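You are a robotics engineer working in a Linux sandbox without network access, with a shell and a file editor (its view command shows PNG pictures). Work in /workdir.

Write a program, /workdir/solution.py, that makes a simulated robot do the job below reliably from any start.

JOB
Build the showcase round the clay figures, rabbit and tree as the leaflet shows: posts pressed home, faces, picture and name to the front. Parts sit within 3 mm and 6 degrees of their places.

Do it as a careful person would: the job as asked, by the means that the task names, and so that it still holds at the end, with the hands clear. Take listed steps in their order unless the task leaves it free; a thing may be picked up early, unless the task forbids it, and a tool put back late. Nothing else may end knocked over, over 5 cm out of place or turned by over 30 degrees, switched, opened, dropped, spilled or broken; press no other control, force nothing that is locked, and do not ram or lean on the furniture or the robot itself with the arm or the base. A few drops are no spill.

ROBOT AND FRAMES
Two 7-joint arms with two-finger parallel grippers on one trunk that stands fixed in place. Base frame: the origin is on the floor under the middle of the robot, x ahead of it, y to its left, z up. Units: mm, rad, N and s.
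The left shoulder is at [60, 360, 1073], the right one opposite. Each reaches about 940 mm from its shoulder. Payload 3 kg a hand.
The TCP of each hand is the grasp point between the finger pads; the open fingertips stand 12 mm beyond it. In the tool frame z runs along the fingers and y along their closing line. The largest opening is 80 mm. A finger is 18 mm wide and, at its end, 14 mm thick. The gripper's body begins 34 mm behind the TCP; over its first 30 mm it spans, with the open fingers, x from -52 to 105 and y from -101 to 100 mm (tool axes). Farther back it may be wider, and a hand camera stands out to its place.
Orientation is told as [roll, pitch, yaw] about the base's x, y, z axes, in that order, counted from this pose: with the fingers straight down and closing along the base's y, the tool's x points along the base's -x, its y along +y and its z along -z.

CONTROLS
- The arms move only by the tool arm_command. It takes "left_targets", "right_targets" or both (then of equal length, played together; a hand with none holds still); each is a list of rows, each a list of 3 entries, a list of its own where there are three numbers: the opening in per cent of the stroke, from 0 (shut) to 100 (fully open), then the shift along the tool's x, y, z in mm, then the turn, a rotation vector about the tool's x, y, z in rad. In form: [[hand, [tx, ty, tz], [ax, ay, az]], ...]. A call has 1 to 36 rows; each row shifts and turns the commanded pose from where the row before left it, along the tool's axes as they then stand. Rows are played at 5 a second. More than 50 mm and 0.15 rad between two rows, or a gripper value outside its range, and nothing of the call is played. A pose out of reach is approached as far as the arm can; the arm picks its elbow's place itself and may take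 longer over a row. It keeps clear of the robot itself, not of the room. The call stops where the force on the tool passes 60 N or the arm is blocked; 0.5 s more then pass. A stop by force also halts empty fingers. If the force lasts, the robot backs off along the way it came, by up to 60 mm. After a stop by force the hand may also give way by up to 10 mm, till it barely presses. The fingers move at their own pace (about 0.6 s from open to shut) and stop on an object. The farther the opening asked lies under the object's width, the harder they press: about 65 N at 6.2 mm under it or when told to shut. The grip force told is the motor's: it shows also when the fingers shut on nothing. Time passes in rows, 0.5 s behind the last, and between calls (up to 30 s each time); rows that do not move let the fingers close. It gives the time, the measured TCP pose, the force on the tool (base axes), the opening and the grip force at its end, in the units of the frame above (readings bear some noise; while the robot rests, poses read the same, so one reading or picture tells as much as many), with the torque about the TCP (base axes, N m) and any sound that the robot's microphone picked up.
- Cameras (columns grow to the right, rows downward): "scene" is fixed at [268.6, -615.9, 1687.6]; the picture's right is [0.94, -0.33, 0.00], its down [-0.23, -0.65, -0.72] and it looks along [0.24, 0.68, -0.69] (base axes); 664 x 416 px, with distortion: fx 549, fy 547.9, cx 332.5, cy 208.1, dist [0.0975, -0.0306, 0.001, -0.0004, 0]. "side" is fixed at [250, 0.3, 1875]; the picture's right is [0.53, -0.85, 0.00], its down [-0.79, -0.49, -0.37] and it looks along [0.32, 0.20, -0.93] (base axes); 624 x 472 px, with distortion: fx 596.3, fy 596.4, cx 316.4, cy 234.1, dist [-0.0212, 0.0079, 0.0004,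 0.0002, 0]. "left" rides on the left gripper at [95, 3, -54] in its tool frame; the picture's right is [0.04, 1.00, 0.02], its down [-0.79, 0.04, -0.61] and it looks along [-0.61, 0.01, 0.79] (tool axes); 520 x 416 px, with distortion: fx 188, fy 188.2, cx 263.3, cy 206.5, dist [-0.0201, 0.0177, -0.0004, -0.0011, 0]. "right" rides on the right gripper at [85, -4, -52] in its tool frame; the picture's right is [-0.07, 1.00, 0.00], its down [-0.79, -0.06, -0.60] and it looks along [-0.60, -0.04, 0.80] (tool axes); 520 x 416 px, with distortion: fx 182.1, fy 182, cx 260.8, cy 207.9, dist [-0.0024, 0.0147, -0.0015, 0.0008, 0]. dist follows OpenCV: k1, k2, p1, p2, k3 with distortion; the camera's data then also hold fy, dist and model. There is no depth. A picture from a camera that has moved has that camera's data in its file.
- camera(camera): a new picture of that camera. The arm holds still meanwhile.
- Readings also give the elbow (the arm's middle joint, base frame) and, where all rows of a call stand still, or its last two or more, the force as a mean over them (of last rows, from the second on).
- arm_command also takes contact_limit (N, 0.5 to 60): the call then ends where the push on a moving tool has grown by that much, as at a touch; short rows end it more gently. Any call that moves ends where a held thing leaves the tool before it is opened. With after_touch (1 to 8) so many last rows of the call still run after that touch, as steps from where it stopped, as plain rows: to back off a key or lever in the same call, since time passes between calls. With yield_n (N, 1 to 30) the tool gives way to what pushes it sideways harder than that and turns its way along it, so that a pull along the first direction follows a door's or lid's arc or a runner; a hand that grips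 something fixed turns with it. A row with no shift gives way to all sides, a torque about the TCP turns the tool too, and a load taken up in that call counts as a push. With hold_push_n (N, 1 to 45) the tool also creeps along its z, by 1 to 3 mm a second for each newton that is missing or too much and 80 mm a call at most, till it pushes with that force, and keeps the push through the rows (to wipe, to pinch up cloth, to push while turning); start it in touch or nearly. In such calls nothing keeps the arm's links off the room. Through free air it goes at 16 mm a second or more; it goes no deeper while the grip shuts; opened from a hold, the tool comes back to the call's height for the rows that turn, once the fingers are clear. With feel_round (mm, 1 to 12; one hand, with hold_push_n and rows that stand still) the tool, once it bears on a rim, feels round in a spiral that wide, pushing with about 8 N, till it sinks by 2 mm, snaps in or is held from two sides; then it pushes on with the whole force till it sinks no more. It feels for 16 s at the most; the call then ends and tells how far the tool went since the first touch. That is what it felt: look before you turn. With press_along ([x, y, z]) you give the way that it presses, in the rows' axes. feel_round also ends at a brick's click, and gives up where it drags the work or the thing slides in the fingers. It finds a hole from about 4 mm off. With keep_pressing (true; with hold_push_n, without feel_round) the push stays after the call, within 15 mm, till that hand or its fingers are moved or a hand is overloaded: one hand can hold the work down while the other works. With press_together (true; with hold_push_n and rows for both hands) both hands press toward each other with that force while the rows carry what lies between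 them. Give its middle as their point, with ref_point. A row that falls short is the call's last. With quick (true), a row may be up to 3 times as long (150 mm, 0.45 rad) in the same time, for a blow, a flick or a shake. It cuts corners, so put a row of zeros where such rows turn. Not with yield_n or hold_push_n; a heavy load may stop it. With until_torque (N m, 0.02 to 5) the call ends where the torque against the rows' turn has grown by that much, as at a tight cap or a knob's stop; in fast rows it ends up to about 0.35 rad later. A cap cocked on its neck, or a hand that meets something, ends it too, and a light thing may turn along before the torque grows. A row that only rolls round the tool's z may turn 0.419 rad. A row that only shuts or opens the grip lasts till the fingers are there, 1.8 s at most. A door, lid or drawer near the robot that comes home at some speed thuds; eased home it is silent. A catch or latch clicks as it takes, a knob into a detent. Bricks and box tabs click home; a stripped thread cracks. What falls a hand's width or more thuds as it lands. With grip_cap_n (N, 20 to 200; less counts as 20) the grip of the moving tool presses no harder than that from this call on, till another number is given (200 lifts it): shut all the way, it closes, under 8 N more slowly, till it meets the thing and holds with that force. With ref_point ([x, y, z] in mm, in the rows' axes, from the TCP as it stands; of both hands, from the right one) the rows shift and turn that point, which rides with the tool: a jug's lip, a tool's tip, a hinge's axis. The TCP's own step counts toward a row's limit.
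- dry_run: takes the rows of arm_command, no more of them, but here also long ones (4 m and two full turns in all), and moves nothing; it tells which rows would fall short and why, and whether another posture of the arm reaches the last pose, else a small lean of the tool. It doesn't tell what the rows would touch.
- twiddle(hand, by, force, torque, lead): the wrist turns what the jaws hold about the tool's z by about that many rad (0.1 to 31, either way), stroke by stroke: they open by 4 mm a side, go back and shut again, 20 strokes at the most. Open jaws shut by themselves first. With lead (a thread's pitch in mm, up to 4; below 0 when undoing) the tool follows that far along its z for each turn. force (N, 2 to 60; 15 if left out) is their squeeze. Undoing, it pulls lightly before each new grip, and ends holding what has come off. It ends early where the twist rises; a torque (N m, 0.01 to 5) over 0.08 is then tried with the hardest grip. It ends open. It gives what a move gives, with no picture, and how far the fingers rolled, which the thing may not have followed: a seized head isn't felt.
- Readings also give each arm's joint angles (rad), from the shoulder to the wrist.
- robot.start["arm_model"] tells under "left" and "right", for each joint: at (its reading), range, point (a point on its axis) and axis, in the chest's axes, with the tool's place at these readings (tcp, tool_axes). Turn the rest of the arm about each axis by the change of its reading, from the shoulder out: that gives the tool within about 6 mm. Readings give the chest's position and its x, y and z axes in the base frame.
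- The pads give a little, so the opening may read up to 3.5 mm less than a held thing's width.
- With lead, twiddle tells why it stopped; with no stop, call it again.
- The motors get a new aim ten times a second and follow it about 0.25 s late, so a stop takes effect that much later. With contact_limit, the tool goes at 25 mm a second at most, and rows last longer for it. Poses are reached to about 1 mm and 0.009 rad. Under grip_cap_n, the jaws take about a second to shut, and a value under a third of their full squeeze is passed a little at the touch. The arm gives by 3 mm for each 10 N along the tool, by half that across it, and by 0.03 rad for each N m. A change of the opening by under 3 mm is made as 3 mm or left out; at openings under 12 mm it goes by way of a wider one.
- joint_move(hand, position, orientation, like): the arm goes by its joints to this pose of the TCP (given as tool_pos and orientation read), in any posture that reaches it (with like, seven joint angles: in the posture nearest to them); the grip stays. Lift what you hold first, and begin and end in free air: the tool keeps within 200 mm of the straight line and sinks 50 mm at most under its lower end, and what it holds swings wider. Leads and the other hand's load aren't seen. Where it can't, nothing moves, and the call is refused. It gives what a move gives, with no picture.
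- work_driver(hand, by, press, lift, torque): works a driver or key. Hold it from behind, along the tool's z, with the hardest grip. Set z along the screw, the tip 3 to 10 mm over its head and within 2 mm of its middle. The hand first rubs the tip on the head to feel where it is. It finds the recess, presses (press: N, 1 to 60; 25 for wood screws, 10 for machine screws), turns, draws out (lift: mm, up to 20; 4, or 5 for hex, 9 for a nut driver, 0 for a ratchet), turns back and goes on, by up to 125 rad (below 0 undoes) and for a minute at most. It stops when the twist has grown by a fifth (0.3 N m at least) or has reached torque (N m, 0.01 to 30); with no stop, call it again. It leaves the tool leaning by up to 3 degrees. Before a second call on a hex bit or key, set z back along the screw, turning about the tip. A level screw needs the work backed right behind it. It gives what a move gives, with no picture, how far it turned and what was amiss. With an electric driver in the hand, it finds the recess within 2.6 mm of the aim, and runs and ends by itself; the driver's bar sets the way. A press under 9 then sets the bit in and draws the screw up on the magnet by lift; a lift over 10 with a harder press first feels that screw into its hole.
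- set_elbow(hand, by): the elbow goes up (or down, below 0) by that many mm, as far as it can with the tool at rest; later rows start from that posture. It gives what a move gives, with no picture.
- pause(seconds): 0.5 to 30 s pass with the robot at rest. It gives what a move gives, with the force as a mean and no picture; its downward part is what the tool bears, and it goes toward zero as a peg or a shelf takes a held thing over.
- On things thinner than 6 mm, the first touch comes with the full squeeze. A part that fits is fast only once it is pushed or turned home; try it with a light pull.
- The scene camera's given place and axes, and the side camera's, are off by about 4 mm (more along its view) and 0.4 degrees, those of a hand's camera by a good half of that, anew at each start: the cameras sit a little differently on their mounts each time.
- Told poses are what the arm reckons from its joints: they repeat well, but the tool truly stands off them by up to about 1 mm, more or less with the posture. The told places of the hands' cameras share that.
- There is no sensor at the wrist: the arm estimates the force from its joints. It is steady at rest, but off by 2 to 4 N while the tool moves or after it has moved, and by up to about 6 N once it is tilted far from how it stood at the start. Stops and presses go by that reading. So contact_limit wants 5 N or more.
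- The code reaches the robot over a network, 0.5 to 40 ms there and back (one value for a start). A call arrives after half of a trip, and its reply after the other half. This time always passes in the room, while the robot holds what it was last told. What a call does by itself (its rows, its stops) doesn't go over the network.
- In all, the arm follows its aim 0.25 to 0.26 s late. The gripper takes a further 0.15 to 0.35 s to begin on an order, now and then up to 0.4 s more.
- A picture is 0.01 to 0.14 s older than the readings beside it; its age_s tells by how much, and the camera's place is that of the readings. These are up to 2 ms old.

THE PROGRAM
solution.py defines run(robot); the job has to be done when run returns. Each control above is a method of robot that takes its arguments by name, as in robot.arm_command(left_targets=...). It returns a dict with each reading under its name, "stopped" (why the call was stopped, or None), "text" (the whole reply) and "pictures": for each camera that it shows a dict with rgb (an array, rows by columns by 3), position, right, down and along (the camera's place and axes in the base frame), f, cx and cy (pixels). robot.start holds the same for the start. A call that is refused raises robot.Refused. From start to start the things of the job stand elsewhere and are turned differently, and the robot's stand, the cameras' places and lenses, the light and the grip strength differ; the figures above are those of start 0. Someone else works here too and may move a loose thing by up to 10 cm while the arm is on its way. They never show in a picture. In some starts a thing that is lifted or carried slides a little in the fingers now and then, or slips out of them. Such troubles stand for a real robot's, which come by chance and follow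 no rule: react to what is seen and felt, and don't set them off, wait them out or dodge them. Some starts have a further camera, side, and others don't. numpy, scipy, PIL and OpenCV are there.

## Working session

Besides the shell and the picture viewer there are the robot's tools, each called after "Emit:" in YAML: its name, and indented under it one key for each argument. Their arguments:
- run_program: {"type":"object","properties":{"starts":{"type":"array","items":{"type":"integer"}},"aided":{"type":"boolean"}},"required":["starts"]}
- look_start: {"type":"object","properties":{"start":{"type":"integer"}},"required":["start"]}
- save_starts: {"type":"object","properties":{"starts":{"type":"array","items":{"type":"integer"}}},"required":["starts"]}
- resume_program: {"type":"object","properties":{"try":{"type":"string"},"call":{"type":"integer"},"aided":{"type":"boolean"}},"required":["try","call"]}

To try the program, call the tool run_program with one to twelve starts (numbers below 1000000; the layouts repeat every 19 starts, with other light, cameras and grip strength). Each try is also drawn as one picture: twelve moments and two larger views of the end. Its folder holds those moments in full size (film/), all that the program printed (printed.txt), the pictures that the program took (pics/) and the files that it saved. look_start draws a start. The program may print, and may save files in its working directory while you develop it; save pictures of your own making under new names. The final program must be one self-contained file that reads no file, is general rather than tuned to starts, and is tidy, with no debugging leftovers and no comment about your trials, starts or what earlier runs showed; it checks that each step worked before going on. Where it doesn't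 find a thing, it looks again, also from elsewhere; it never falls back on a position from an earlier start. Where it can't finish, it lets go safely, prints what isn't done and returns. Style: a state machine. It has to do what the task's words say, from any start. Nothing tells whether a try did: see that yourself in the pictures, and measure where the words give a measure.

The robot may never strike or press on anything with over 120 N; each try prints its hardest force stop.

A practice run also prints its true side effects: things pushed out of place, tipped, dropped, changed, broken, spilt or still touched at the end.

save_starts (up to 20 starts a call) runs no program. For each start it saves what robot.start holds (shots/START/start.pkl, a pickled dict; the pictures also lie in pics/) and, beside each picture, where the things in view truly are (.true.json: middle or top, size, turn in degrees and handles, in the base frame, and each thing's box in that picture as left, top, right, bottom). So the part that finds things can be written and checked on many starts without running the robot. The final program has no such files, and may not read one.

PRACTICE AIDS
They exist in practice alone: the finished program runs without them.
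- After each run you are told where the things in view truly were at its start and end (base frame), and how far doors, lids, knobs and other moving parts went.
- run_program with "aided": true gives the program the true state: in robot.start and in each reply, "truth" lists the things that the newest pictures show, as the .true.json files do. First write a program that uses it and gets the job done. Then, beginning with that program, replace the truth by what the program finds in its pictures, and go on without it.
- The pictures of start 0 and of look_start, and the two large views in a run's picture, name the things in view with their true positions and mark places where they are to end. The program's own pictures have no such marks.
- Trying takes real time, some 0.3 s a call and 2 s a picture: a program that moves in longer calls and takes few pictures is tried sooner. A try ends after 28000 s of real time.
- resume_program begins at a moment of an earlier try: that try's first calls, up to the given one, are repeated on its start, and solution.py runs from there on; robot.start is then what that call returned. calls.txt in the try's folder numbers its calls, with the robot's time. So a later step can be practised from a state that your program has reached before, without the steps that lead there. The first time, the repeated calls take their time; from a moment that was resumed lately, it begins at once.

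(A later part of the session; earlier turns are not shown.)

```bash
cd /workdir && cat src/60_figures.py src/70_parts.py
```

```text
# ---------------------------------------------------------------- seeing the clay figures

# A figure is drawn, facing -y, as lumps of clay. A lump is an ellipsoid: colour, middle, radii, roll about y,
# and the heights between which it is cut off. A lump off the middle has a mirror twin.


def lump(colour, middle, radii, roll=0.0, low=0.0, high=99.0):
    return [(colour, np.multiply(middle, (s, 1, 1)), turn([0, s * roll, 0]) / radii, low, high)
            for s in ((1, -1) if middle[0] else (1,))]


FOOT = lump("grass", (0, 0, 4), (15, 15, 500), high=8)


def doll(dress, hair):
    return (FOOT + lump("blue", (4.7, -1.7, 11.7), (4.2, 6.3, 12.2), high=20)
            + lump(dress, (0, 0, 22.3), (14.1, 14.1, 26.2), low=21.7)
            + lump("skin", (11.8, -2.1, 37.1), (2.1, 2.7, 8.7), -0.49)
            + lump("skin", (0, -0.3, 57.8), (13.2, 13.7, 12.7))
            + lump(hair, (0, 1.3, 59.4), (14.1, 12.9, 12.8))
            + lump(hair, (0, -3.3, 65.4), (10.8, 8.7, 5.7))
            + lump(hair, (11.1, -1.1, 56.8), (3.2, 5.5, 5.5), 0.12)
            + lump(hair, (0, 2, 74.9), (5.4, 5.4, 4.5))
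            + lump("black", (5, -11.3, 58.4), (2, 2, 1.8)))


LUMPS = {
    "pink figure": doll("pink", "brown"),
    "purple figure": doll("purple", "yellow"),
    "rabbit": (FOOT + lump("white", (0, 0.3, 16.7), (9.5, 10.5, 10.1)) + lump("white", (0, -3.6, 30.2), (8, 7.5, 7.2))
               + lump("white", (4, -2.7, 42.1), (2.6, 2.2, 7.9), 0.17) + lump("black", (3.5, -10.2, 31.5), (1.1, 1, 1.3))
               + lump("pink", (0, -10.9, 28.7), (1.4, 1.4, 1))),
    "tree": (FOOT + lump("brown", (0, 0, 14), (5.3, 5.3, 500), high=22)
             + lump("fir", (0, 0, 29.3), (19.8, 19.8, 17.4), low=21, high=42)
             + lump("fir", (0, 0, 43.4), (16.4, 16.4, 17.6), low=42, high=60)
             + lump("fir", (0, 0, 42.7), (13.4, 13.4, 41.4), low=60))}


# Each colour's tint against the room's mean, and how far its saturation, hue and brightness may stray.
COLOURS = {"grass": ((-0.4, -0.16, -0.6), (0.12, 0.12, 0.33)), "fir": ((-0.55, -0.02, -0.67), (0.13, 0.15, 0.33)),
           "pink": ((0.37, 0.07, -0.05), (0.1, 0.14, 0.3)), "purple": ((0.14, 0.47, -0.17), (0.13, 0.08, 0.3)),
           "brown": ((0.28, -0.26, -0.7), (0.15, 0.15, 0.28)), "yellow": ((0.07, -0.6, -0.03), (0.22, 0.1, 0.3)),
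           "white": ((-0.06, 0.12, 0.15), (0.07, 0.04, 0.33)), "skin": ((0.11, -0.05, 0.04), (0.07, 0.1, 0.3)),
           "blue": ((-0.34, 0.38, -0.7), (0.16, 0.13, 0.33)), "black": ((0.0, 0.05, -0.9), (0.1, 0.1, 0.35))}


def tint(rgb):
    """Colours as red against green, blue against yellow and brightness, each as a logarithm."""
    mix = np.array([[1, -0.5, 1 / 3], [-1, -0.5, 1 / 3], [0, 1, 1 / 3]], np.float32)
    return np.log(np.maximum(rgb, 0) + 10) @ mix


def likeness(shot, colour):
    """For each pixel, the log odds that it shows this colour rather than anything else in the picture."""
    if "tints" not in shot.maps:
        tints = tint(cv2.GaussianBlur(shot.rgb, (0, 0), 0.6)) - tint(shot.tone)
        cells = np.clip(tints / (0.04, 0.04, 0.1) + 30.5, 0, 60).astype(int)
        index = np.ravel_multi_index(tuple(cells.T), (61, 61, 61)).T
        counts = ndimage.gaussian_filter(np.bincount(index.ravel(), minlength=61 ** 3).reshape(61, 61, 61) / index.size, 1.1)
        shot.maps.update(tints=tints, density=np.maximum(counts.ravel()[index] / (0.04 * 0.04 * 0.1) - 1.5, 1.0))
    if colour not in shot.maps:
        mean, spread = np.array(COLOURS[colour])
        distance = np.sum(((shot.maps["tints"] - mean) @ turn_z(math.atan2(mean[1], mean[0])) / spread) ** 2, 2)
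        odds = max(0.1 / spread.prod(), 35) * (1 + distance / 8) ** -5.5 / shot.maps["density"]
        shot.maps[colour] = np.log(0.3 + odds / (1 + odds / 8)).astype(np.float32)
    return shot.maps[colour]


def cast(lumps, origin, rays):
    """How far along each ray it first meets the figure, and which lump that is (-1 for none)."""
    depth, which = np.full(len(rays), np.inf), np.full(len(rays), -1)
    for index, (_, middle, form, low, high) in enumerate(lumps):
        start, ways = (origin - middle) @ form, rays @ form
        a, b = np.einsum("ij,ij->i", ways, ways), ways @ start
        square = b * b - a * (start @ start - 1)
        met = np.nonzero(square > 0)[0]
        root = np.sqrt(square[met])
        cuts = np.array([[low - origin[2]], [high - origin[2]]]) / (rays[met, 2] + 1e-12)
        near = np.maximum((-b[met] - root) / a[met], cuts.min(0))
        first = near < np.minimum(np.minimum((root - b[met]) / a[met], cuts.max(0)), depth[met])
        depth[met[first]], which[met[first]] = near[first], index
    return depth, which


def render(name, eye, cell):
    """The figure as it looks from the eye, on a grid: points on it, their distances and their lumps."""
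    height = 50 if name == "rabbit" else 84
    middle = np.array([0, 0, height / 2])
    ahead = unit(middle - eye)
    right = unit(np.cross(ahead, UP))
    across, down = np.meshgrid(np.arange(-23, 23, cell), np.arange(-height / 2 - 9, height / 2 + 9, cell))
    rays = unit(middle - eye + np.outer(across, right) + np.outer(down, np.cross(ahead, right)))
    depth, which = cast(LUMPS[name], eye, rays)
    points = eye + rays * np.where(which < 0, np.linalg.norm(middle - eye), depth)[:, None]
    return points.reshape(across.shape + (3,)), depth.reshape(across.shape), which.reshape(across.shape)


def figure_odds(name, frame, shot, shifts, cell):
    """How well the picture's colours agree with the figure at each shift from the frame, and how much of it shows."""
    points, _, which = render(name, frame.to_local(shot.place), cell)
    colours = np.array([part[0] for part in LUMPS[name]])[which]
    odds, shown = 0, 0
    for colour in set(colours[which >= 0]):
        pixels = shot.project(frame.to_base(points[(which >= 0) & (colours == colour)]) + shifts[:, None])
        seen = shot.shows(pixels)
        odds, shown = odds + np.sum(shot.sample(pixels, likeness(shot, colour)) * seen, 1), shown + seen.sum(1)
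    return odds * cell ** 2, shown * cell ** 2


def figure_outline(name, eye):
    """The figure's edge model as it looks from the eye, in the figure's axes."""
    points, depth, which = render(name, eye, 0.3)
    colours = [part[0] for part in LUMPS[name]]
    label = np.array([colours.index(colour) for colour in colours] + [-1])[which]
    right, down = unit(points[0, 1] - points[0, 0]), unit(points[1, 0] - points[0, 0])
    rows = [np.zeros((0, 9))]
    for index in set(label[label >= 0]):
        black = colours[index] == "black"
        inside = label == index
        slope_down, slope_right = np.gradient(cv2.GaussianBlur(inside.astype(np.float32), (0, 0), 2.0))
        for step in ((0, 1), (1, 0), (0, -1), (-1, 0)):
            front = inside & ~np.roll(inside, step, (0, 1)) & (black | (depth < np.roll(depth, step, (0, 1))))
            front &= (points[..., 2] > 5.5) & ((np.abs(slope_right) > np.abs(slope_down)) == (step[0] == 0))
            at = tuple(np.array(np.nonzero(front))[:, 1::2 if black else 6])
            inward = unit(np.outer(slope_right[at], right) + np.outer(slope_down[at], down))
            along = np.cross(inward, np.cross(right, down))
            rows.append(np.c_[points[at] - 0.15 * (step[0] * down + step[1] * right), along, inward * black])
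    return np.vstack(rows)


# ---------------------------------------------------------------- the things of the job

NO_SHIFT = np.zeros((1, 3))
PITCHES = np.arange(-7, 6) * 0.15
STEEP_PITCHES = (-2.1, -1.85, -1.57, -1.2, 0.75, 0.9, 1.05, 1.2, 1.57, 1.85)


def spaced(reach, step):
    count = int(reach / step)
    return np.arange(-count, count + 1) * step


def turns(count, full=2 * math.pi):
    return np.arange(count) * full / count


def level_shifts(reach, step):
    return np.array([(x, y, 0) for x in spaced(reach, step) for y in spaced(reach, step)])


def tilt_of(frame):
    return math.acos(np.clip(frame.axes[2, 2], -1, 1))


def stood_up(frame):
    return Frame(frame.origin, turn(-lean_toward(frame.axes[:, 2])) @ frame.axes, frame.scale)


class Thing:
    """How a thing looks and how it is handled. frame is where it was last seen, in the board's frame."""

    bulk = []  # upright prisms round it: half width, half depth, radius of the corners, top
    foot = 0.0  # how far it reaches under its origin
    nest = None  # the solid that it may stand in, and its origin's height there
    grid, blur = 4.0, 2.5  # a search's step in mm and the width of its edges in pixels
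    sure = 0.4  # the score from which it counts as seen
    spread = (3, 3, 2, 0.01, 0.01, 0.1)  # how far a fit may shift and turn it
    play = (2, 0.3, 2, 0.004, 0.05, 0.004)  # how far it may shift and turn in the fingers, in the tool's axes
    side = "right"  # the half of the board where it is looked for first
    sights = (0.3, -1.0)  # the left hand's yaws for a close look at it
    symmetry = 1  # in how many ways round it fits its place
    leeway = 5.0, 0.06  # how far it may seem shifted and turned from its place
    entry, give = 7.0, 3.0  # how deep it goes into its place, and how much of that may seem to be missing
    squeeze, push = FIRM, 7.0  # the forces with which it is held and set in
    sway = 0.0  # the lean in the fingers that need not be made good
    snaps, hides = False, True  # whether it clicks home, and whether it hides what is behind or under it
    recline = 0.0, 0.0  # its middle's height and its slope when it lies
    most_raised = 6.0  # how far over its middle it can still be gripped when it lies
    loose = True  # whether it stands where someone may shift it
    standoff = 0.0  # how far the hand draws back from its place to pass the lid's rim
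    guided = False  # whether it is surely in its place once it has gone all the way in

    def __init__(self, name, place=(0, 0, 0), yaw=0.0):
        self.name, self.home = name, LEVEL.child(place, yaw)
        self.frame, self.built, self.clicked = None, False, False
        self.fallen, self.toppled = False, False  # whether it may have fallen since it was last set down, or ever

    def lose(self):
        self.fallen = self.toppled = True

    @property
    def height(self):
        return self.bulk[-1][3]

    @property
    def lying(self):
        return tilt_of(self.frame) > 0.8

    @property
    def pitches(self):
        """A thing that lies is taken at such a slant that the hand can stand it up."""
        return STEEP_PITCHES if self.lying else PITCHES

    def hull(self):
        return np.vstack([box_points((-w - r, -d - r, -self.foot), (w + r, d + r, top), 20) for w, d, r, top in self.bulk])

    def middle(self, frame):
        return frame.to_base((0, 0, (self.height - self.foot) / 2))

    def solids(self, frame):
        if tilt_of(frame) > 0.3:
            hull = frame.to_base(self.hull()).astype(np.float32)
            middle, (width, depth), angle = cv2.minAreaRect(hull[:, :2].copy())
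            return [(*middle, math.radians(angle), width / 2, depth / 2, 0, hull[:, 2].max())]
        tops = [frame.to_base((0, 0, top)) for *_, top in self.bulk]
        return [(*top[:2], frame.yaw, *shape[:3], top[2]) for top, shape in zip(tops, self.bulk)]

    def edges(self, eye):
        """Its edge models as it looks from the eye, in its own axes, by the mix of colours in which they show."""
        raise NotImplementedError

    def grasps(self, scale):
        raise NotImplementedError

    def fits_hand(self, grasp, scale):
        return gap_to(held_by(grasp, scale).to_local(BODY_POINTS * (1, 0, 1)), self.solids(LEVEL)) > 5

    def raised(self, grasp, ground, scale):
        """The grasp, moved up till the fingertips clear the ground on which the thing lies."""
        tips = self.frame.carry(held_by(grasp, scale).inverse()).to_base(finger_points(grasp.opening))
        rise = np.clip(np.max(top_under(tips, ground, 2) + 1.0 - tips[:, 2]), 0, self.most_raised)
        return grasp._replace(point=grasp.point + rise * self.frame.axes[2], cost=grasp.cost + rise / 5)

    def stances(self):
        """The ways in which it may stand on a spot."""
        return [LEVEL.child((0, 0, self.foot))]

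    def falls(self):
        """The ways in which it may lie on a spot after a fall."""
        return []

    def laid(self, heading, roll=0.0):
        """Its frame when it lies with its middle over the origin; at roll 0 it is on its back."""
        height, slope = self.recline
        axes = turn_z(heading) @ turn([slope - math.pi / 2, 0, 0]) @ turn_z(roll)
        return Frame(height * UP - axes @ self.middle(LEVEL), axes)

    def twins(self, frame):
        """The frames in which it looks much the same."""
        return []

    def sources(self):
        return [(0.0, self.frame if self.fallen and tilt_of(self.frame) > 0.06 else stood_up(self.frame))]

    def goals(self, plinth):
        return [(0.0, plinth.carry(self.home).child((0, 0, 0), yaw)) for yaw in turns(self.symmetry)]

    def stopovers(self):
        """Where it lies hemmed in, it is first laid down in the open."""
        roll = math.atan2(*-self.frame.axes[2, :2])
        return [(25 + abs(spot[0]) / 50, self.laid(heading + math.pi / 2, roll).shifted(spot))
                for spot in OPEN_SPOTS for heading in turns(2) if self.lying]

    def at_home(self, plinth, lenience):
        off = plinth.carry(self.home).sees(self.frame)
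        turned = max(abs(wrap(off.yaw, 2 * math.pi / self.symmetry)), tilt_of(off))
        return np.linalg.norm(off.origin) < self.leeway[0] and turned < self.leeway[1] + lenience

    def views(self, frame, shots):
        return {shot.filtered(mix): rows for shot in shots for mix, rows in self.edges(frame.to_local(shot.place)).items()}

    def edge_score(self, frame, shots, shifts=NO_SHIFT, coarse=False):
        votes, count = np.sum([edge_votes(shot, frame.edges(rows), shifts, self.blur if coarse else 1.3)
                               for shot, rows in self.views(frame, shots).items()], 0)
        return votes / (count + 12)

    def score(self, frame, shots, shifts=NO_SHIFT, coarse=False):
        """How well the shots show it at each shift from the frame."""
        return self.edge_score(frame, shots, shifts, coarse)

    def judged(self, frame, shots):
        """How surely the shots show it at the frame, and that frame."""
        return self.edge_score(frame, shots)[0], frame

    def best_of(self, frames, shots, shifts, coarse=False, judge=None):
        scores = np.array([(judge or self.score)(frame, shots, shifts, coarse) for frame in frames])
        which, where = np.unravel_index(np.argmax(scores), scores.shape)
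        return scores[which, where], frames[which].shifted(shifts[where])

    def fit(self, frame, shots, spread, about=None, reaches=(4, 3, 2)):
        """The frame that lays its edges on those in the shots."""
        about, change = about or frame.child((0, 0, self.height / 2)), np.zeros(6)
        for reach in reaches:
< truncated lines 296-319 >
...ame

    def measure_held(self, held, shot):
        """Its frame in the tool's axes; it is taken to have slid only where that fits the picture clearly better."""
        frame = shot.tool.carry(held)
        swung = [frame.nudged(shot.tool, np.array([0, 0, 0, 0, swing, 0])) for swing in spaced(0.2, 0.025)]
        slid = self.best_of(swung, [shot], np.outer(np.arange(-4, 32), -UP), judge=self.edge_score)[1]
        fits = [self.fit(start, [shot], self.play, shot.tool, (5, 3, 2)) for start in (frame, slid)]
        scores = [self.edge_score(fit, [shot])[0] for fit in fits]
        return max(scores), shot.tool.sees(fits[int(scores[1] > scores[0] + 0.06)])

    def search(self, board, shots, tiles, fallen):
        """The score and frame of the best match on the tiles, each of which is an array of spots on the board."""
        stances, measure = (self.falls(), self.measure_fallen) if fallen else (self.stances(), self.measure)
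        peaks = [self.best_of([board.child(spots[0]).carry(stance) for stance in stances], shots,
                              board.to_base(spots) - board.to_base(spots[0]), coarse=True) for spots in tiles if stances]
        peaks.sort(key=lambda peak: -peak[0])
        exact = [measure(frame, shots) for score, frame in peaks[:4 if fallen else 8] if score > 0.7 * peaks[0][0]]
        return max(exact, key=lambda match: match[0], default=(0.0, None))


class Figure(Thing):
    side, entry, squeeze, push, sway, recline = "left", 5.0, GENTLE, 6.0, 0.15, (14.0, -0.1)
    spread, play = (3, 3, 0.3, 0.002, 0.002, 0.15), (1.5, 1, 1, 0.05, 0.08, 0.04)
    sights, leeway = (0.5, -0.3, -1.3, -2.5), (2.8, 0.06)
    head = None  # where it is gripped, and its width there

    def __init__(self, name):
        super().__init__(name, (*SEATS[name], PLINTH_TOP - self.entry))

    def edges(self, eye):
        return {PLAIN: figure_outline(self.name, eye)}

    def score(self, frame, shots, shifts=NO_SHIFT, coarse=False):
        odds, shown = np.sum([figure_odds(self.name, frame, shot, shifts, 4.0 if coarse else 1.2) for shot in shots], 0)
        return odds / (shown + (600 if coarse else 200))

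    def judged(self, frame, shots):
        """Both its outline and its colours have to fit."""
        return min(self.edge_score(frame, shots)[0], 0.7 * self.score(frame, shots)[0]), frame

    def measure(self, frame, shots):
        frame = self.best_of([frame], shots, level_shifts(10, 2), coarse=True)[1]
        turned = [frame.child((0, 0, 0), yaw) for yaw in turns(24 // self.symmetry)]
        return self.judged(self.fit(self.best_of(turned, shots, level_shifts(4, 1))[1], shots, self.spread), shots)

    def falls(self):
        return [self.laid(heading, roll) for heading in turns(12) for roll in turns(2 if self.symmetry == 1 else 1)]

    def twins(self, frame):
        return [frame.child((0, 0, 0), yaw) for yaw in turns(12 // self.symmetry)[1:]]

    def grasps(self, scale):
        point, width = self.head
        return [Grasp(point, yaw, pitch, width * scale, width * scale + 10, 0.0)
                for yaw in turns(48) for pitch in self.pitches]

    def goals(self, plinth):
        """Where there is no room to seat it facing the front, it is seated as nearly so as can be, and taken anew."""
        seat = plinth.carry(self.home)
        return super().goals(plinth) + [(6 + abs(wrap(yaw)), seat.child((0, 0, 0), yaw)) for yaw in turns(12)[1:]]


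class Doll(Figure):
    bulk = [(0, 0, 16, 45), (0, 0, 14, 66), (0, 0, 10, 72), (0, 0, 6, 80)]
    head = (0, 0.5, 61), 26.5


class Rabbit(Figure):
    bulk = [(0, 0, 15, 8), (0, 0, 12, 36), (0, 0, 8, 50)]

    def grasps(self, scale):
        """It sits steadiest when taken by the sides of its body; by its head or from front to back it may turn."""
        return [Grasp((0, y, tips_over(floor, pitch, scale)) - 4 * math.sin(pitch) * turn_z(yaw)[:, 1], yaw, pitch,
                      width * scale, width * scale + 10, cost + 2.5 * abs(math.sin(yaw)))
                for y, floor, width, cost in ((0.3, 7.5, 20.0, 0.0), (-3.6, 22.0, 15.5, 4.0))
                for yaw in turns(48) for pitch in self.pitches]


class Tree(Figure):
    bulk = [(0, 0, 20, 36), (0, 0, 17, 52), (0, 0, 12, 70), (0, 0, 9, 78), (0, 0, 5, 85)]
    head = (0, 0, 60), 30.5
    symmetry, sights, leeway = 24, Thing.sights, (2.8, 0.14)


class Post(Thing):
    """Its origin is at its shoulder, over the tenon."""

    bulk = [(8, 8, 0, 100), (0, 0, 3, 108)]
    foot, nest, entry, symmetry, push, snaps = 10.0, (POST_RACK, 14), 10.0, 4, 15.0, True
    grid, blur, sure, leeway, loose = 1.5, 1.3, 0.5, (9.0, 0.3), False
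    most_raised, recline = 11.0, (8.0, 0.0)

    @staticmethod
    def edges(eye):
        rows = []
        for yaw in turns(4):
            side = LEVEL.child((0, 0, 0), yaw)
            x, y, z = side.to_local(eye)
            face = [np.zeros((0, 9))]
            for s in (-1, 1):
                if y < -8 or z > 100:
                    face.append(line((2 * s, -8, 100), (8 * s, -8, 100), 2, trim=0.35))
                if -y - 8 > 0.4 * abs(x):
                    face += [line((2 * s, -8, 0), (2 * s, -8, 100), 12, (-s, 0, 0), 0.04),
                             line((2 * s, -8, 0), (8 * s, -8, 0), 2, trim=0.4)]
                if y < -8 and s * x < 8:
                    face.append(line((8 * s, -8, 0), (8 * s, -8, 100), 12, trim=0.04))
            rows.append(side.edges(np.vstack(face)))
        return {PLAIN: np.vstack(rows)}

    def stances(self):
        return [LEVEL.child((0, 0, self.foot), yaw) for yaw in spaced(0.5 * self.fallen, 0.5)]

    def falls(self):
        return [self.laid(heading) for heading in turns(36, math.pi)]

    def twins(self, frame):
        return [frame.child((0, 0, 100), 0, (math.pi, 0))]

    def grasps(self, scale):
        return [Grasp((0, 0, z), yaw, pitch, 16 * scale, 16 * scale + 11, cost)
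                for z, cost in ((78, 0.0), (90, 0.6), (55, 1.0)) for yaw in turns(4) for pitch in self.pitches]


class Slab(Thing):
    """A flat part that stands on its edge, with its length along x and its front, if it has one, toward -y."""

    sights = (0.4, -0.3, -1.2)

    def outline(self, eye):
        length, thickness, _, height = self.bulk[0]
        rows = box_outline((2 * length, 2 * thickness, height), eye, height / 14)
        return rows[(rows[:, 2] > 0.1) | (np.abs(rows[:, 0]) > length - 9)]

    def faces(self, frame, shots, reach, heights):
        """For each shot that shows a face well: 1 for the front or -1 for the back, and its tints at the heights."""
        x, z = np.meshgrid(np.linspace(-reach, reach, 40), heights)
        for shot in shots:
            way = unit(frame.to_local(shot.place) - (0, 0, z.mean()))[1]
            pixels = shot.project(frame.to_base(np.stack([x, np.full(x.shape, np.sign(way) * self.bulk[0][1]), z], -1)))
            if abs(way) > 0.25 and shot.shows(pixels).all():
                yield -np.sign(way), tint(shot.sample(pixels)) - tint(shot.tone)

    def frontness(self, frame, shots):
        """Above zero where the shots say that the frame has it the right way round."""
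        return 0.0

    def oriented(self, frame, shots):
        return frame.child((0, 0, 0), math.pi * (self.frontness(frame, shots) < 0))


class Pane(Slab):
    nest, side, entry, symmetry, sure = (PANE_RACK, 3), "left", 100.0, 2, 0.3
    spread, give = (3, 3, 1, 0.06, 0.003, 0.05), 16.0
    hides, guided, loose = False, True, False

    def __init__(self, name, length, place, yaw=0.0):
        super().__init__(name, (*place, PLINTH_TOP), yaw)
        self.bulk = [(length / 2, 1.5, 0, 98)]

    def edges(self, eye):
        return {GLASS: self.outline(eye)}

    def stances(self):
        return [LEVEL.child((0, 0, 0), 0, (lean, 0)) for lean in (-0.07, 0, 0.07)]

    def blueness(self, frame, shots):
        sky = [np.median(face[..., 1] - face[..., 0]) for _, face in self.faces(frame, shots, 40, (42, 50))]
        return min(sky, default=0.0)

    def measure(self, frame, shots):
        """It scores nothing where a pane of the other length fits better, or where it is painted and should not be."""
        score, frame = super().measure(frame, shots)
        other = Pane("other pane", 230 - 2 * self.bulk[0][0], (0, 0))
        rival = other.best_of([frame], shots, np.outer(spaced(25, 25), frame.axes[:, 0]) * frame.scale)[0]
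        return score * (score > rival and (self.blueness(frame, shots) > 0.3) == self.hides), frame

    def measure_held(self, held, shot):
        """The hand's camera sees it only edge on."""
        return 0.0, held

    def sources(self):
        """It has some play in the rack; fingers that lean farther than that right it as it comes out."""
        def leant(lean):
            play = np.clip(lean, -0.07, 0.07)
            top = stood_up(self.frame).child((0, 0, 0), 0, (play, 0)).child((0, 0, 90), 0, (lean - play, 0))
            return top.child((0, 0, -90))

        return [(5 * abs(lean), leant(lean)) for lean in spaced(0.43, 0.07)]

    def goals(self, plinth):
        """Where the posts are in the fingers' way, it is left to slide the last bit."""
        return [(short / 2, goal.shifted(short * UP)) for _, goal in super().goals(plinth) for short in (0, 6, 12)]

    def grasps(self, scale):
        return [Grasp((x, 0, 90), yaw, pitch, 3.0, 20.0, abs(x) / 25) for x in spaced(self.bulk[0][0] - 20, 12.5)
                for yaw in (-math.pi / 2, math.pi / 2) for pitch in PITCHES]


class Backdrop(Pane):
    hides, symmetry = True, 1

    def frontness(self, frame, shots):
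        """The front has a yellow sun in its blue; the back is plain."""
        return sum(side * (np.ptp(face[..., 1].mean(0)) - 0.35) for side, face in self.faces(frame, shots, 55, (74, 77, 80)))


class Lid(Thing):
    bulk = [(85, 60, 0, 6), (0, 0, 11, 25)]
    entry, symmetry, grid, blur, hides = 8.0, 2, 6.0, 4.0, False
    play = (2, 0.5, 1, 0.01, 0.03, 0.05)
    nest = ((*PAD[:5], 30, 0), PAD[6])

    def solids(self, frame):
        """Once it is on the case, there is room under its rim."""
        (x, y, yaw, width, depth, *rest), knob = super().solids(frame)
        return [(x, y, yaw, width, depth - 8 * self.built, *rest), knob]

    def edges(self, eye):
        knob = ring(0, 0, 24.5, 10.8, 30, 1)
        knob[knob[:, :2] @ eye[:2] > 10.8 ** 2, 2] = 14.5
        holes = [ring(x, y - 10, 6, 2.85, 6) for x, y in HOLES]
        return {PLAIN: np.vstack([oblong(0, 0, 6, 170, 120, (12, 9)), *holes]), BRASS: knob}

    def stances(self):
        return [LEVEL.child((0, 0, 0), yaw) for yaw in turns(30, math.pi)]

    falls = stances

    def grasps(self, scale):
        return [Grasp((0, 0, 22), yaw, pitch, 21 * scale, 40.0, 2 * abs(math.sin(yaw)))
                for yaw in turns(24) for pitch in spaced(0.3, 0.15)]


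class Plate(Slab):
    bulk = [(30, 2, 0, 26)]
    nest, grid, blur, leeway, recline = (HOLDER, 3), 3.0, 2.0, (7.5, 0.15), (2.0, 0.0)
    sights, standoff, most_raised, inverted = (0.0, -1.2, -2.9), 18.0, 16.5, False

    def edges(self, eye):
        return {BRASS: self.outline(eye)}

    def stances(self):
        return [LEVEL.child((0, 0, 0), yaw) for yaw in turns(18, math.pi)]

    def falls(self):
        return [self.laid(heading) for heading in turns(18, math.pi)]

    def frontness(self, frame, shots):
        """The name makes a band in the upper part of the front darker than the rest."""
        weights = np.array([0.5, -0.25, -0.25, -0.25, -0.25, 0.5])
        faces = self.faces(frame, shots, 22, (9.5, 14, 15, 16, 17, 22.5))
        return sum(side * (max(weights @ face[..., 2].mean(1), 0) - 0.04) for side, face in faces)

    def oriented(self, frame, shots):
        """Where it stands on its head, that is noted, and the frame is still an upright one."""
        ends = [frame, frame.child((0, 0, self.height), 0, (0, math.pi))][:1 + self.toppled]
        frame = max((end.child((0, 0, 0), yaw) for end in ends for yaw in turns(2)), key=lambda way: self.frontness(way, shots))
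        self.inverted = tilt_of(frame) > 2.5
        return frame.child((0, 0, self.height), 0, (0, math.pi)) if self.inverted else frame

    def grasps(self, scale):
        ways = [(self.entry + 0.5, pitch) for pitch in (*PITCHES[PITCHES < 0.5], 0.75, 0.8)]
        if self.lying:
            ways = [(0.5, pitch) for pitch in STEEP_PITCHES]
        return [Grasp((0, y, tips_over(floor, pitch, scale)), yaw, pitch, 60 * scale, 60 * scale + 14, abs(y) / 4)
                for y in (0, -3) for yaw in turns(2) for floor, pitch in ways]

    def goals(self, plinth):
        """The hand can only set it in from the front, so it may have to be turned and stood on the pad first.

        From its head it is leant back on the pad, so that it comes to lie there with the name up."""
        stands = [(15 + abs(yaw), LEVEL.child((PAD[0] + 5, PAD[1] - 15, PAD[6]), yaw)) for yaw in spaced(3.1, 0.25)]
        if self.inverted:
            return [(abs(abs(stand.yaw) - 2), stand.child((0, 0, 1), 0, (-0.45, 0))) for _, stand in stands]
        return super().goals(plinth) + stands


class Plinth(Thing):
    bulk = [(90, 75, 0, PLINTH_TOP)]
    spread, grid, blur, sure = (3, 3, 0.5, 0.002, 0.002, 0.03), 2.0, 1.5, 0.38

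    def __init__(self, parts):
        super().__init__("plinth")
        self.parts, self.frame = parts, LEVEL

    def edges(self, eye):
        """Its holes, as far as they are still open and in sight, and the posts that stand in it."""
        built = [part for part in self.parts if part.built]
        solids = [TABLE] + [solid for part in built for solid in part.solids(part.home)]
        posts = [part.home.edges(part.edges(part.home.to_local(eye))[PLAIN]) for part in built if isinstance(part, Post)]
        rows = np.vstack([PLINTH_EDGES[top_under(PLINTH_EDGES, solids, 2.5) < 0], *posts])
        opaque = [solid for part in built if part.hides for solid in part.solids(part.home)]
        return {PLAIN: rows[in_sight(rows[:, :3], eye, [TABLE] + opaque)]}

    def measure(self, frame, shots):
        """It is taken to have slid far only where that fits the pictures clearly better."""
        near, far = self.fit(frame, shots, self.spread), super().measure(frame, shots)
        score = self.score(near, shots)[0]
        return far if far[0] > max(score + 0.1, 0.5) else (score, near)

    def stances(self):
        return [LEVEL.child((0, 0, 0), self.frame.yaw + yaw) for yaw in spaced(0.4, 0.04)]


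def leaflet():
    """The parts, step by step."""
    return [[Rabbit("rabbit"), Tree("tree")],
            [Doll("pink figure"), Doll("purple figure")],
            [Post("post", (*hole, PLINTH_TOP)) for hole in HOLES],
            [Backdrop("backdrop", 140, (0, 60))],
            [Pane("narrow pane", 90, (x, 10), math.pi / 2) for x in (75, -75)],
            [Pane("wide pane", 140, (0, -40))],
            [Lid("lid", (0, 10, PLINTH_TOP + 100))],
            [Plate("name plate", (*SLOT, PLINTH_TOP - Plate.entry))]]
```

```bash
cd /workdir && cat src/80_bench.py
```

```text
# ---------------------------------------------------------------- moving and looking about the board

# Where the left hand looks from, with its yaw; the right hand's lookouts are their mirror images.
LOOKOUTS = [(-180, 20, 0.0), (-50, -50, 0.0), (-20, 90, -1.5), (-270, -20, 0.0)]
NO_PLAN = 100.0, None


class Bench:
    """Knows what stands where, and takes the working hand over it."""

    def __init__(self, robot, parts):
        self.arms = {side: Arm(robot, side) for side in ("right", "left")}
        self.arm = self.arms["right"]
        self.parts, self.plinth, self.stock = parts, Plinth(parts), list(STOCK)
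        self.load, self.held = None, None

    def things(self, but=None):
        """The solids of all things whose place is known."""
        known = [thing for thing in [self.plinth, *self.parts] if thing.frame and thing not in (but, self.load)]
        return [solid for thing in known
                for solid in thing.solids(self.plinth.frame.carry(thing.home) if thing.built else thing.frame)]

    def solids(self, but=None):
        return GROUND + KEEP_OFF + self.stock + self.things(but)

    def on_plinth(self, place):
        return beside(place[None], self.plinth.solids(self.plinth.frame))[0, 0] < 0

    def depth_at(self, part, frame):
        """How deep the part stands in a seat, a groove or a rack at this frame."""
        sunk = top_under(frame.origin[None], GROUND)[0] - frame.origin[2] + part.foot
        return self.arm.board.scale * (part.entry if self.on_plinth(frame.origin) else sunk) * (tilt_of(frame) < 0.8)

    def note(self, thing, frame):
        """Takes a thing's frame from the working hand's base frame; a rack's place that it fills is no longer a guess."""
        thing.frame = self.arm.board.sees(frame)
        if thing is self.plinth:
            thing.frame = LEVEL.child(thing.frame.origin * (1, 1, 0), thing.frame.yaw)
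        self.stock = [solid for solid in self.stock if np.linalg.norm(thing.frame.origin[:2] - solid[:2]) > 14]

    def rise_for(self, pose, margin, floor=0.0):
        """How far the hand has to rise from the pose till it, with its load or with any opening, is over everything."""
        arm = self.arm
        if self.load:
            points = np.vstack([hand_points(arm.opening), self.held.to_base(self.load.hull())])
        else:
            points = hand_points(0, STROKE / 2, STROKE)
        points = arm.board.to_local(frame_of(pose).to_base(points))
        tops = np.maximum(top_under(points, self.solids(), margin), floor)
        leaflet_gap = arm.leaflet.to_local(points) @ LEAFLET_NORMAL
        return arm.board.scale * max(np.max(tops + margin - points[:, 2]), np.max(margin - leaflet_gap) / LEAFLET_NORMAL[2])

    def lifted_clear(self, pose, margin):
        return self.arm.within_reach(shifted(pose, max(self.rise_for(pose, margin), 0) * UP), 8.0)

    def travel(self, pose, settle=2):
        """Goes straight up, across and straight down to the pose."""
        arm = self.arm
        floor = 90.0 if np.linalg.norm(pose[:2] - arm.aim[:2]) > 40 else 0.0
        way = np.linspace(arm.aim, pose, 20)
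        height = max(step[2] + self.rise_for(step, 16, floor) for step in way) + (14 if self.load else 0)
        ends = [arm.within_reach(at_height(end, max(height, end[2])), 3.0) for end in (arm.aim, pose)]
        arm.move(ends[0], ends[0], ends[1], ends[1], pose, settle=settle)

    def park(self):
        self.travel(self.arm.rest, settle=0)

    def use(self, arm):
        if arm is not self.arm or arm.cramped():
            self.park()
            self.arm = arm
        if arm.cramped():
            arm.unwind()

    def look_from(self, place, yaw):
        arm = self.arm
        arm.asked = STROKE
        pose = view_pose(arm, arm.board, place, yaw)
        pose[3] = np.clip(pose[3], arm.easy_yaw(pose) - 2.4, arm.easy_yaw(pose) + 2.4)
        self.travel(self.lifted_clear(pose, 17))
        return arm.look()

    def close_shots(self, thing):
        if thing.fallen:
            top = np.r_[thing.middle(thing.frame)[:2], 115]
            return [self.look_from(top, self.arm.sign * yaw) for yaw in Figure.sights]
        top = thing.frame.to_base((0, 0, thing.height)) + 36 * UP
        return [self.look_from(top, self.arm.sign * yaw) for yaw in thing.sights]

    def confirm(self, thing, frame, shots, strictness=1.0):
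        """Measures the thing near the frame; tells whether the shots show it there."""
        measure = thing.measure_fallen if thing.fallen and thing.falls() else thing.measure
        score, frame = measure(self.arm.board.carry(frame), shots)
        seen = score > strictness * thing.sure
        if seen:
            self.note(thing, thing.oriented(frame, shots))
        return seen

    def tiles(self, thing, near, reach, barred, fallen):
        """The free spots round a place, tile by tile, each at the height at which the thing would rest there."""
        plinth = [] if thing is self.plinth else self.plinth.solids(self.plinth.frame)
        taken = KEEP_OFF + barred + [solid for solid in self.things(thing) if not (thing.fallen and solid in plinth)]
        for middle in level_shifts(reach, 40) + (*near[:2], 0):
            spots = middle + level_shifts(21, max(thing.grid, 3.0 * fallen))
            spots[:, 2] = top_under(spots, GROUND + plinth, 6)
            if thing.nest and not fallen:
                spots[beside(spots, thing.nest[:1])[0] < 0, 2] = thing.nest[1] - thing.foot
            spots = spots[np.all(beside(spots, taken if plinth else KEEP_OFF) > 4, 0) & (np.abs(spots[:, 1]) < 195)]
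            if len(spots):
                yield spots

    def search(self, thing, shots, near, reach, barred):
        """The score and frame of the best match near a place, standing or, if need be, lying."""
        best = thing.search(self.arm.board, shots, self.tiles(thing, near, reach, barred, False), False)
        if thing.fallen:
            lying = thing.search(self.arm.board, shots, self.tiles(thing, near, reach, barred, True), True)
            best = max(best, lying, key=lambda match: match[0])
        return best

    def scan(self, things, barred):
        """Looks from one lookout after another till all the things are clearly seen; each gets its likeliest frame."""
        best = dict.fromkeys(things, 0.0)
        for arm in sorted(self.arms.values(), key=lambda arm: arm.side != things[0].side):
            self.use(arm)
            for x, y, yaw in LOOKOUTS:
                shots = [self.look_from((arm.sign * x + aside, y, 200), arm.sign * yaw) for aside in (-30, 30)]
                best = {thing: score for thing, score in best.items()
                        if thing.fallen or not (thing.frame and self.confirm(thing, thing.frame, shots))}
                for thing in list(best):
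                    score, frame = self.search(thing, shots, (arm.sign * x, y), 165, barred)
                    if score > thing.sure:
                        self.note(thing, frame)
                        del best[thing]
                    elif score > max(best[thing], 0.6 * thing.sure):
                        best[thing], thing.frame = score, arm.board.sees(frame)
                if not best:
                    return

    def locate(self, thing, shots, reach):
        """Measures the thing where it was last seen, or else near there; tells whether it was found."""
        if self.confirm(thing, thing.frame, shots):
            return True
        score, frame = self.search(thing, shots, thing.middle(thing.frame), reach, [])
        return score > thing.sure and self.confirm(thing, self.arm.board.sees(frame), shots)

    def inspect(self, part):
        """Measures the part, and the figures beside it, from close by; tells whether it is there."""
        self.use(min(self.arms.values(), key=lambda arm: arm.sign * part.frame.origin[0] - 120 * (arm is self.arm)))
        shots = self.close_shots(part)
        if not self.locate(part, shots, 0):
            return False
        for other in self.parts:
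            if isinstance(other, Figure) and other is not part and other.frame and not other.built:
                if np.linalg.norm(other.frame.origin - part.frame.origin) < 120:
                    self.confirm(other, other.frame, shots)
        return True

    def plans(self, part):
        if not part.frame:
            return iter(())
        scale = self.arm.board.scale
        arms = sorted(self.arms.values(), key=lambda arm: arm is not self.arm)
        ground = GROUND + self.plinth.solids(self.plinth.frame)
        grasps = [part.raised(grasp, ground, scale) if part.lying else grasp for grasp in part.grasps(scale)]
        grasps = [grasp for grasp in grasps if part.fits_hand(grasp, scale)]
        goals = part.goals(self.plinth.frame) + part.stopovers()
        return ranked_plans(arms, grasps, part.sources(), goals, self.solids(part))

    def easiest(self, parts):
        """The part that, together with the next one after it, takes the least strain."""
        def effort(part):
            first = next(self.plans(part), NO_PLAN)[0]
            part.built = True
            second = min(next(self.plans(other), NO_PLAN)[0] for other in parts if other is not part)
            part.built = False
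            return 1.2 * first + second

        return min(parts, key=effort) if len(parts) > 1 else parts[0]
```

```bash
cd /workdir && cat src/90_job.py
```

```text
# ---------------------------------------------------------------- the job

PECKS = [(0, 0)] + [(r * math.cos(a), r * math.sin(a)) for r, count in ((1.2, 4), (2.4, 8)) for a in turns(count)]
SETBACKS = 10


class Job:
    """The state machine. A state does one step, checks it and returns the next state."""

    def __init__(self, robot):
        self.robot, self.steps = robot, leaflet()
        self.bench = Bench(robot, sum(self.steps, []))
        self.part, self.plan, self.goal = None, None, None
        self.setbacks, self.begun, self.barred, self.doubted = 0, False, [], {}

    def run(self):
        state = self.survey
        while state:
            try:
                state = state()
            except (Trouble, self.robot.Refused) as trouble:
                print(f"Setback: {trouble}")
                self.setbacks += 1
                state = self.recover if self.setbacks < SETBACKS + 4 else None
        missing = [part.name for part in self.bench.parts if not part.built]
        print(f"Not done: {', '.join(missing)}" if missing else "The showcase is built.")

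    def goal_frame(self):
        return self.bench.plinth.frame.carry(self.goal)

    def way_out(self, pose, rise):
        """The poses by which the hand rises from the pose."""
        bench = self.bench
        if not (self.part and self.part.standoff and bench.on_plinth(bench.arm.board.to_local(pose[:3]))):
            return [shifted(pose, rise * UP)]
        back, free = -self.part.standoff * axes_of(pose)[:, 2] * (1, 1, 0), (self.part.entry + 4) * UP
        return [shifted(pose, free), shifted(pose, free + back), shifted(pose, rise * UP + back)]

    def doubt(self, thing):
        """Asks for a closer look at a thing that seems to have been moved, unless one has just found it in its place."""
        if np.linalg.norm(thing.frame.origin - self.doubted.get(thing, math.inf)) > 4:
            self.doubted[thing] = thing.frame.origin
            raise Trouble(f"the {thing.name} seems to have been moved")

    def in_hand(self):
        width = self.plan.grasp.width
        return -min(4.5, width / 2) < self.bench.arm.opening - width < 4.0 + 12 * min(tilt_of(self.plan.source), 0.4)

    def look_at_load(self):
        """Measures how the part sits in the fingers; gives the picture and how far the part has slid."""
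        bench, part = self.bench, self.part
        if not self.in_hand():
            raise Trouble(f"the {part.name} slipped out of the fingers")
        shot, before = bench.arm.look(), bench.held
        frame = shot.tool.carry(part.measure_held(before, shot)[1])
        bench.held = shot.tool.sees(stood_up(frame) if tilt_of(frame) < part.sway else frame)
        slide = frame.to_base(self.plan.grasp.point) - shot.tool.origin
        return shot.without(frame.to_base(part.hull())), np.linalg.norm(slide)

    def hover(self, frame):
        """Takes the part to a little over the frame."""
        bench = self.bench
        bench.travel(self.way_out(bench.arm.holding(bench.held, frame), bench.depth_at(self.part, frame) + 26)[-1])

    def set_in(self, frame):
        """Lowers the part to the frame, trying a little aside where it lands on a rim; tells whether it got there."""
        part, arm = self.part, self.bench.arm
        pose, depth = arm.holding(self.bench.held, frame), self.bench.depth_at(part, frame)
        way = self.way_out(pose, depth + 4)[::-1]
        arm.move(at_height(way[0], arm.aim[2]), step=10, settle=1)
        arm.feel_along(way)
        if depth < 3:
            arm.feel(shifted(pose, -UP), step=2.0)
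            return True
        for aside in PECKS:
            aim = shifted(pose, arm.board.axes @ (*aside, 0))
            if any(aside):
                arm.move(shifted(arm.aim, 4 * UP), at_height(aim, arm.aim[2] + 4), step=10, settle=1)
            arm.feel(shifted(aim, -0.6 * part.push * UP * (not part.guided)), part.push, 2.0)
            if not self.in_hand():
                raise Trouble(f"the {part.name} slipped out of the fingers")
            if arm.pose[2] - pose[2] < min(part.give, 0.6 * depth) or arm.snapped:
                return True
        return False

    def push_home(self):
        arm = self.bench.arm
        deep = shifted(arm.aim, -30 * UP)
        for force in (30, 42, 55):
            if not arm.snapped:
                arm.feel(deep, force, 2.0)

    def let_go(self):
        """Opens the fingers a little and rises till they may open wide."""
        bench, arm = self.bench, self.bench.arm
        arm.play([at_height(arm.aim, arm.pose[2])])
        arm.grip(max(arm.opening, self.plan.grasp.width + RELEASE if self.plan else 0))
        bench.load = None
        way = self.way_out(arm.aim, 40)
        arm.move(*way[:-1], bench.lifted_clear(way[-1], 10), step=12)

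    def survey(self):
        guesses = [(620, 20), (620, 250), (620, -200)]
        for arm in self.bench.arms.values():
            for each in self.bench.arms.values():
                each.move(at_height(each.aim, each.rest[2]), each.rest)
            survey(arm, guesses)
            guesses.insert(0, arm.board.origin[:2])
            self.bench.arm = arm
        return self.scan

    def scan(self):
        """Looks over the parts of the first step that is not done, and settles on one of them."""
        bench = self.bench
        waiting = next(filter(None, ([part for part in step if not part.built] for step in self.steps)), None)
        if not waiting or self.setbacks >= SETBACKS:
            return self.finish
        figures = [part for part in bench.parts if isinstance(part, Figure) and not part.built and part not in waiting]
        bench.scan(waiting + figures, self.barred)
        if not (self.begun and self.part in waiting):
            self.part = bench.easiest(waiting)
        return self.inspect

    def inspect(self):
        part = self.part
        if part.frame and self.bench.inspect(part):
            return self.choose
        if part.frame and part.fallen:
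            self.barred.append((*part.middle(part.frame)[:2], 0, 0, 0, 12, 0))
        part.frame = None
        part.lose()
        self.setbacks += 1
        raise Trouble(f"the {part.name} was not found")

    def choose(self):
        bench, part = self.bench, self.part
        if part.at_home(bench.plinth.frame, 0.01 * min(self.setbacks - 1, 4)):
            if part.snaps and not part.clicked:
                return self.press_down
            part.built, part.fallen = True, False
            self.setbacks, self.begun, self.barred, self.doubted = 0, False, [], {}
            return self.scan
        if self.setbacks >= SETBACKS:
            return self.finish
        for _, plan in itertools.islice(bench.plans(part), 12):
            bench.use(plan.arm)
            held = held_by(plan.grasp, plan.arm.board.scale)
            ends = [plan.arm.holding(held, frame) for frame in (plan.source, plan.goal)]
            if plan.arm.can_follow([shifted(end, rise * UP) for end in ends for rise in (140, 0, 140)]):
                self.plan, self.goal = plan, bench.plinth.frame.sees(plan.goal)
                return self.approach
        self.begun = False
        self.setbacks += 1
        raise Trouble(f"there is no room to take the {part.name}")

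    def approach(self):
        bench, part, (arm, grasp, source, _) = self.bench, self.part, self.plan
        bench.use(arm)
        pose = arm.holding(held_by(grasp, arm.board.scale), source)
        seen = arm.board.carry(part.frame)
        arm.asked = STROKE
        over = self.way_out(np.r_[seen.to_base(grasp.point), pose[3:]], part.height - grasp.point[2] + 24)[-1]
        bench.travel(bench.lifted_clear(over, 8))
        if part.loose and not part.fallen:
            shot = arm.look()
            score, frame = part.measure(seen, [shot])
            if score < 0.6 * part.sure or np.any(np.abs((frame.origin - seen.origin) @ shot.tool.axes) > (8, 3, 8)):
                self.doubt(part)
        return self.grip

    def grip(self):
        bench, part, (arm, grasp, source, _) = self.bench, self.part, self.plan
        held = held_by(grasp, arm.board.scale)
        pose = arm.holding(held, source)
        arm.grip(grasp.opening)
        flat = part.lying and isinstance(part, Slab)
        if arm.feel(at_height(arm.aim, pose[2] - 4 * flat)) and arm.pose[2] > pose[2] + 1.5:
            raise Trouble(f"the fingers met something beside the {part.name}")
        arm.move(at_height(pose, arm.pose[2] + 0.2) if flat else pose, step=4)
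        arm.grip(0, GENTLE if part.guided and tilt_of(source) > 0.1 else part.squeeze)
        if not self.in_hand():
            raise Trouble(f"the fingers did not get the {part.name}")
        miss = frame_of(arm.pose).sees(frame_of(pose))
        miss = np.r_[miss.origin, cv2.Rodrigues(miss.axes)[0].ravel()] * (1, 0, 1, 0, 1, 0)
        bench.load, bench.held, self.begun = part, held.nudged(LEVEL, miss), True
        return self.lift

    def lift(self):
        arm = self.bench.arm
        if arm.feel_along(self.way_out(arm.aim, 40), 30):
            raise Trouble(f"the {self.part.name} is stuck")
        arm.grip(0, self.part.squeeze)
        if self.look_at_load()[1] > 7:
            raise Trouble(f"the {self.part.name} has slid in the fingers")
        return self.carry

    def carry(self):
        self.hover(self.goal_frame())
        return self.align

    def align(self):
        bench, plinth = self.bench, self.bench.plinth
        shot = self.look_at_load()[0]
        if bench.on_plinth(self.goal_frame().origin) and not bench.confirm(plinth, plinth.frame, [shot], 0.8):
            self.doubt(plinth)
        return self.insert

    def insert(self):
        if not self.set_in(self.goal_frame()):
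            raise Trouble(f"the {self.part.name} did not go in")
        return self.press if self.part.snaps else self.release

    def press(self):
        self.push_home()
        return self.release

    def press_down(self):
        """Presses a post that has not clicked home yet with a shut hand."""
        bench, arm, part = self.bench, self.bench.arm, self.part
        top = view_pose(arm, arm.board, bench.plinth.frame.carry(part.home).to_base((6, 0, part.height + 12)), 0.0)
        bench.travel(shifted(top, 20 * UP))
        arm.grip(0)
        part.clicked = True
        self.push_home()
        arm.move(shifted(top, 30 * UP), step=12)
        return self.choose

    def release(self):
        bench, part = self.bench, self.part
        part.frame = bench.plinth.frame.carry(part.home if part.guided else self.goal)
        part.fallen, part.clicked = part.lying, bench.arm.snapped
        self.let_go()
        self.setbacks += 1
        return self.choose if part.guided else self.check

    def check(self):
        bench, part = self.bench, self.part
        shots = bench.close_shots(part)
        hull = bench.arm.board.carry(part.frame).to_base(part.hull())
        bench.confirm(bench.plinth, bench.plinth.frame, [shot.without(hull) for shot in shots])
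        if not bench.confirm(part, bench.plinth.frame.carry(self.goal), shots, 0.7):
            part.lose()
            raise Trouble(f"the {part.name} is not where it was put")
        return self.choose

    def recover(self):
        """Takes a part that is still in the hand back to where it came from, and starts on it anew."""
        bench, arm = self.bench, self.bench.arm
        if not all(each.board for each in bench.arms.values()):
            return self.survey if self.setbacks < 3 else None
        if bench.load and self.in_hand():
            if self.setbacks <= SETBACKS:
                arm.move(*self.way_out(arm.aim, 20), step=10)
                self.hover(self.plan.source)
                self.set_in(self.plan.source)
            else:
                arm.feel(at_height(arm.aim, arm.board.origin[2]))
        elif bench.load:
            self.part.lose()
        self.let_go()
        return self.review

    def review(self):
        """Makes sure of the plinth and, while the case is open, of the figures on it."""
        bench = self.bench
        shots = [bench.look_from(bench.plinth.frame.to_base((aside, -20, 200)), 0.0) for aside in (-40, 40)]
        if not bench.locate(bench.plinth, shots, 100):
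            self.doubted.pop(bench.plinth, None)
        elif not any(part.built for part in bench.parts if isinstance(part, Pane)):
            for part in (part for part in bench.parts if part.built and isinstance(part, Figure)):
                if not bench.confirm(part, bench.plinth.frame.carry(part.home), shots, 0.7):
                    part.lose()
                part.built = not part.fallen and part.at_home(bench.plinth.frame, 0.04)
        return self.scan

    def finish(self):
        self.bench.park()


def run(robot):
    Job(robot).run()
```

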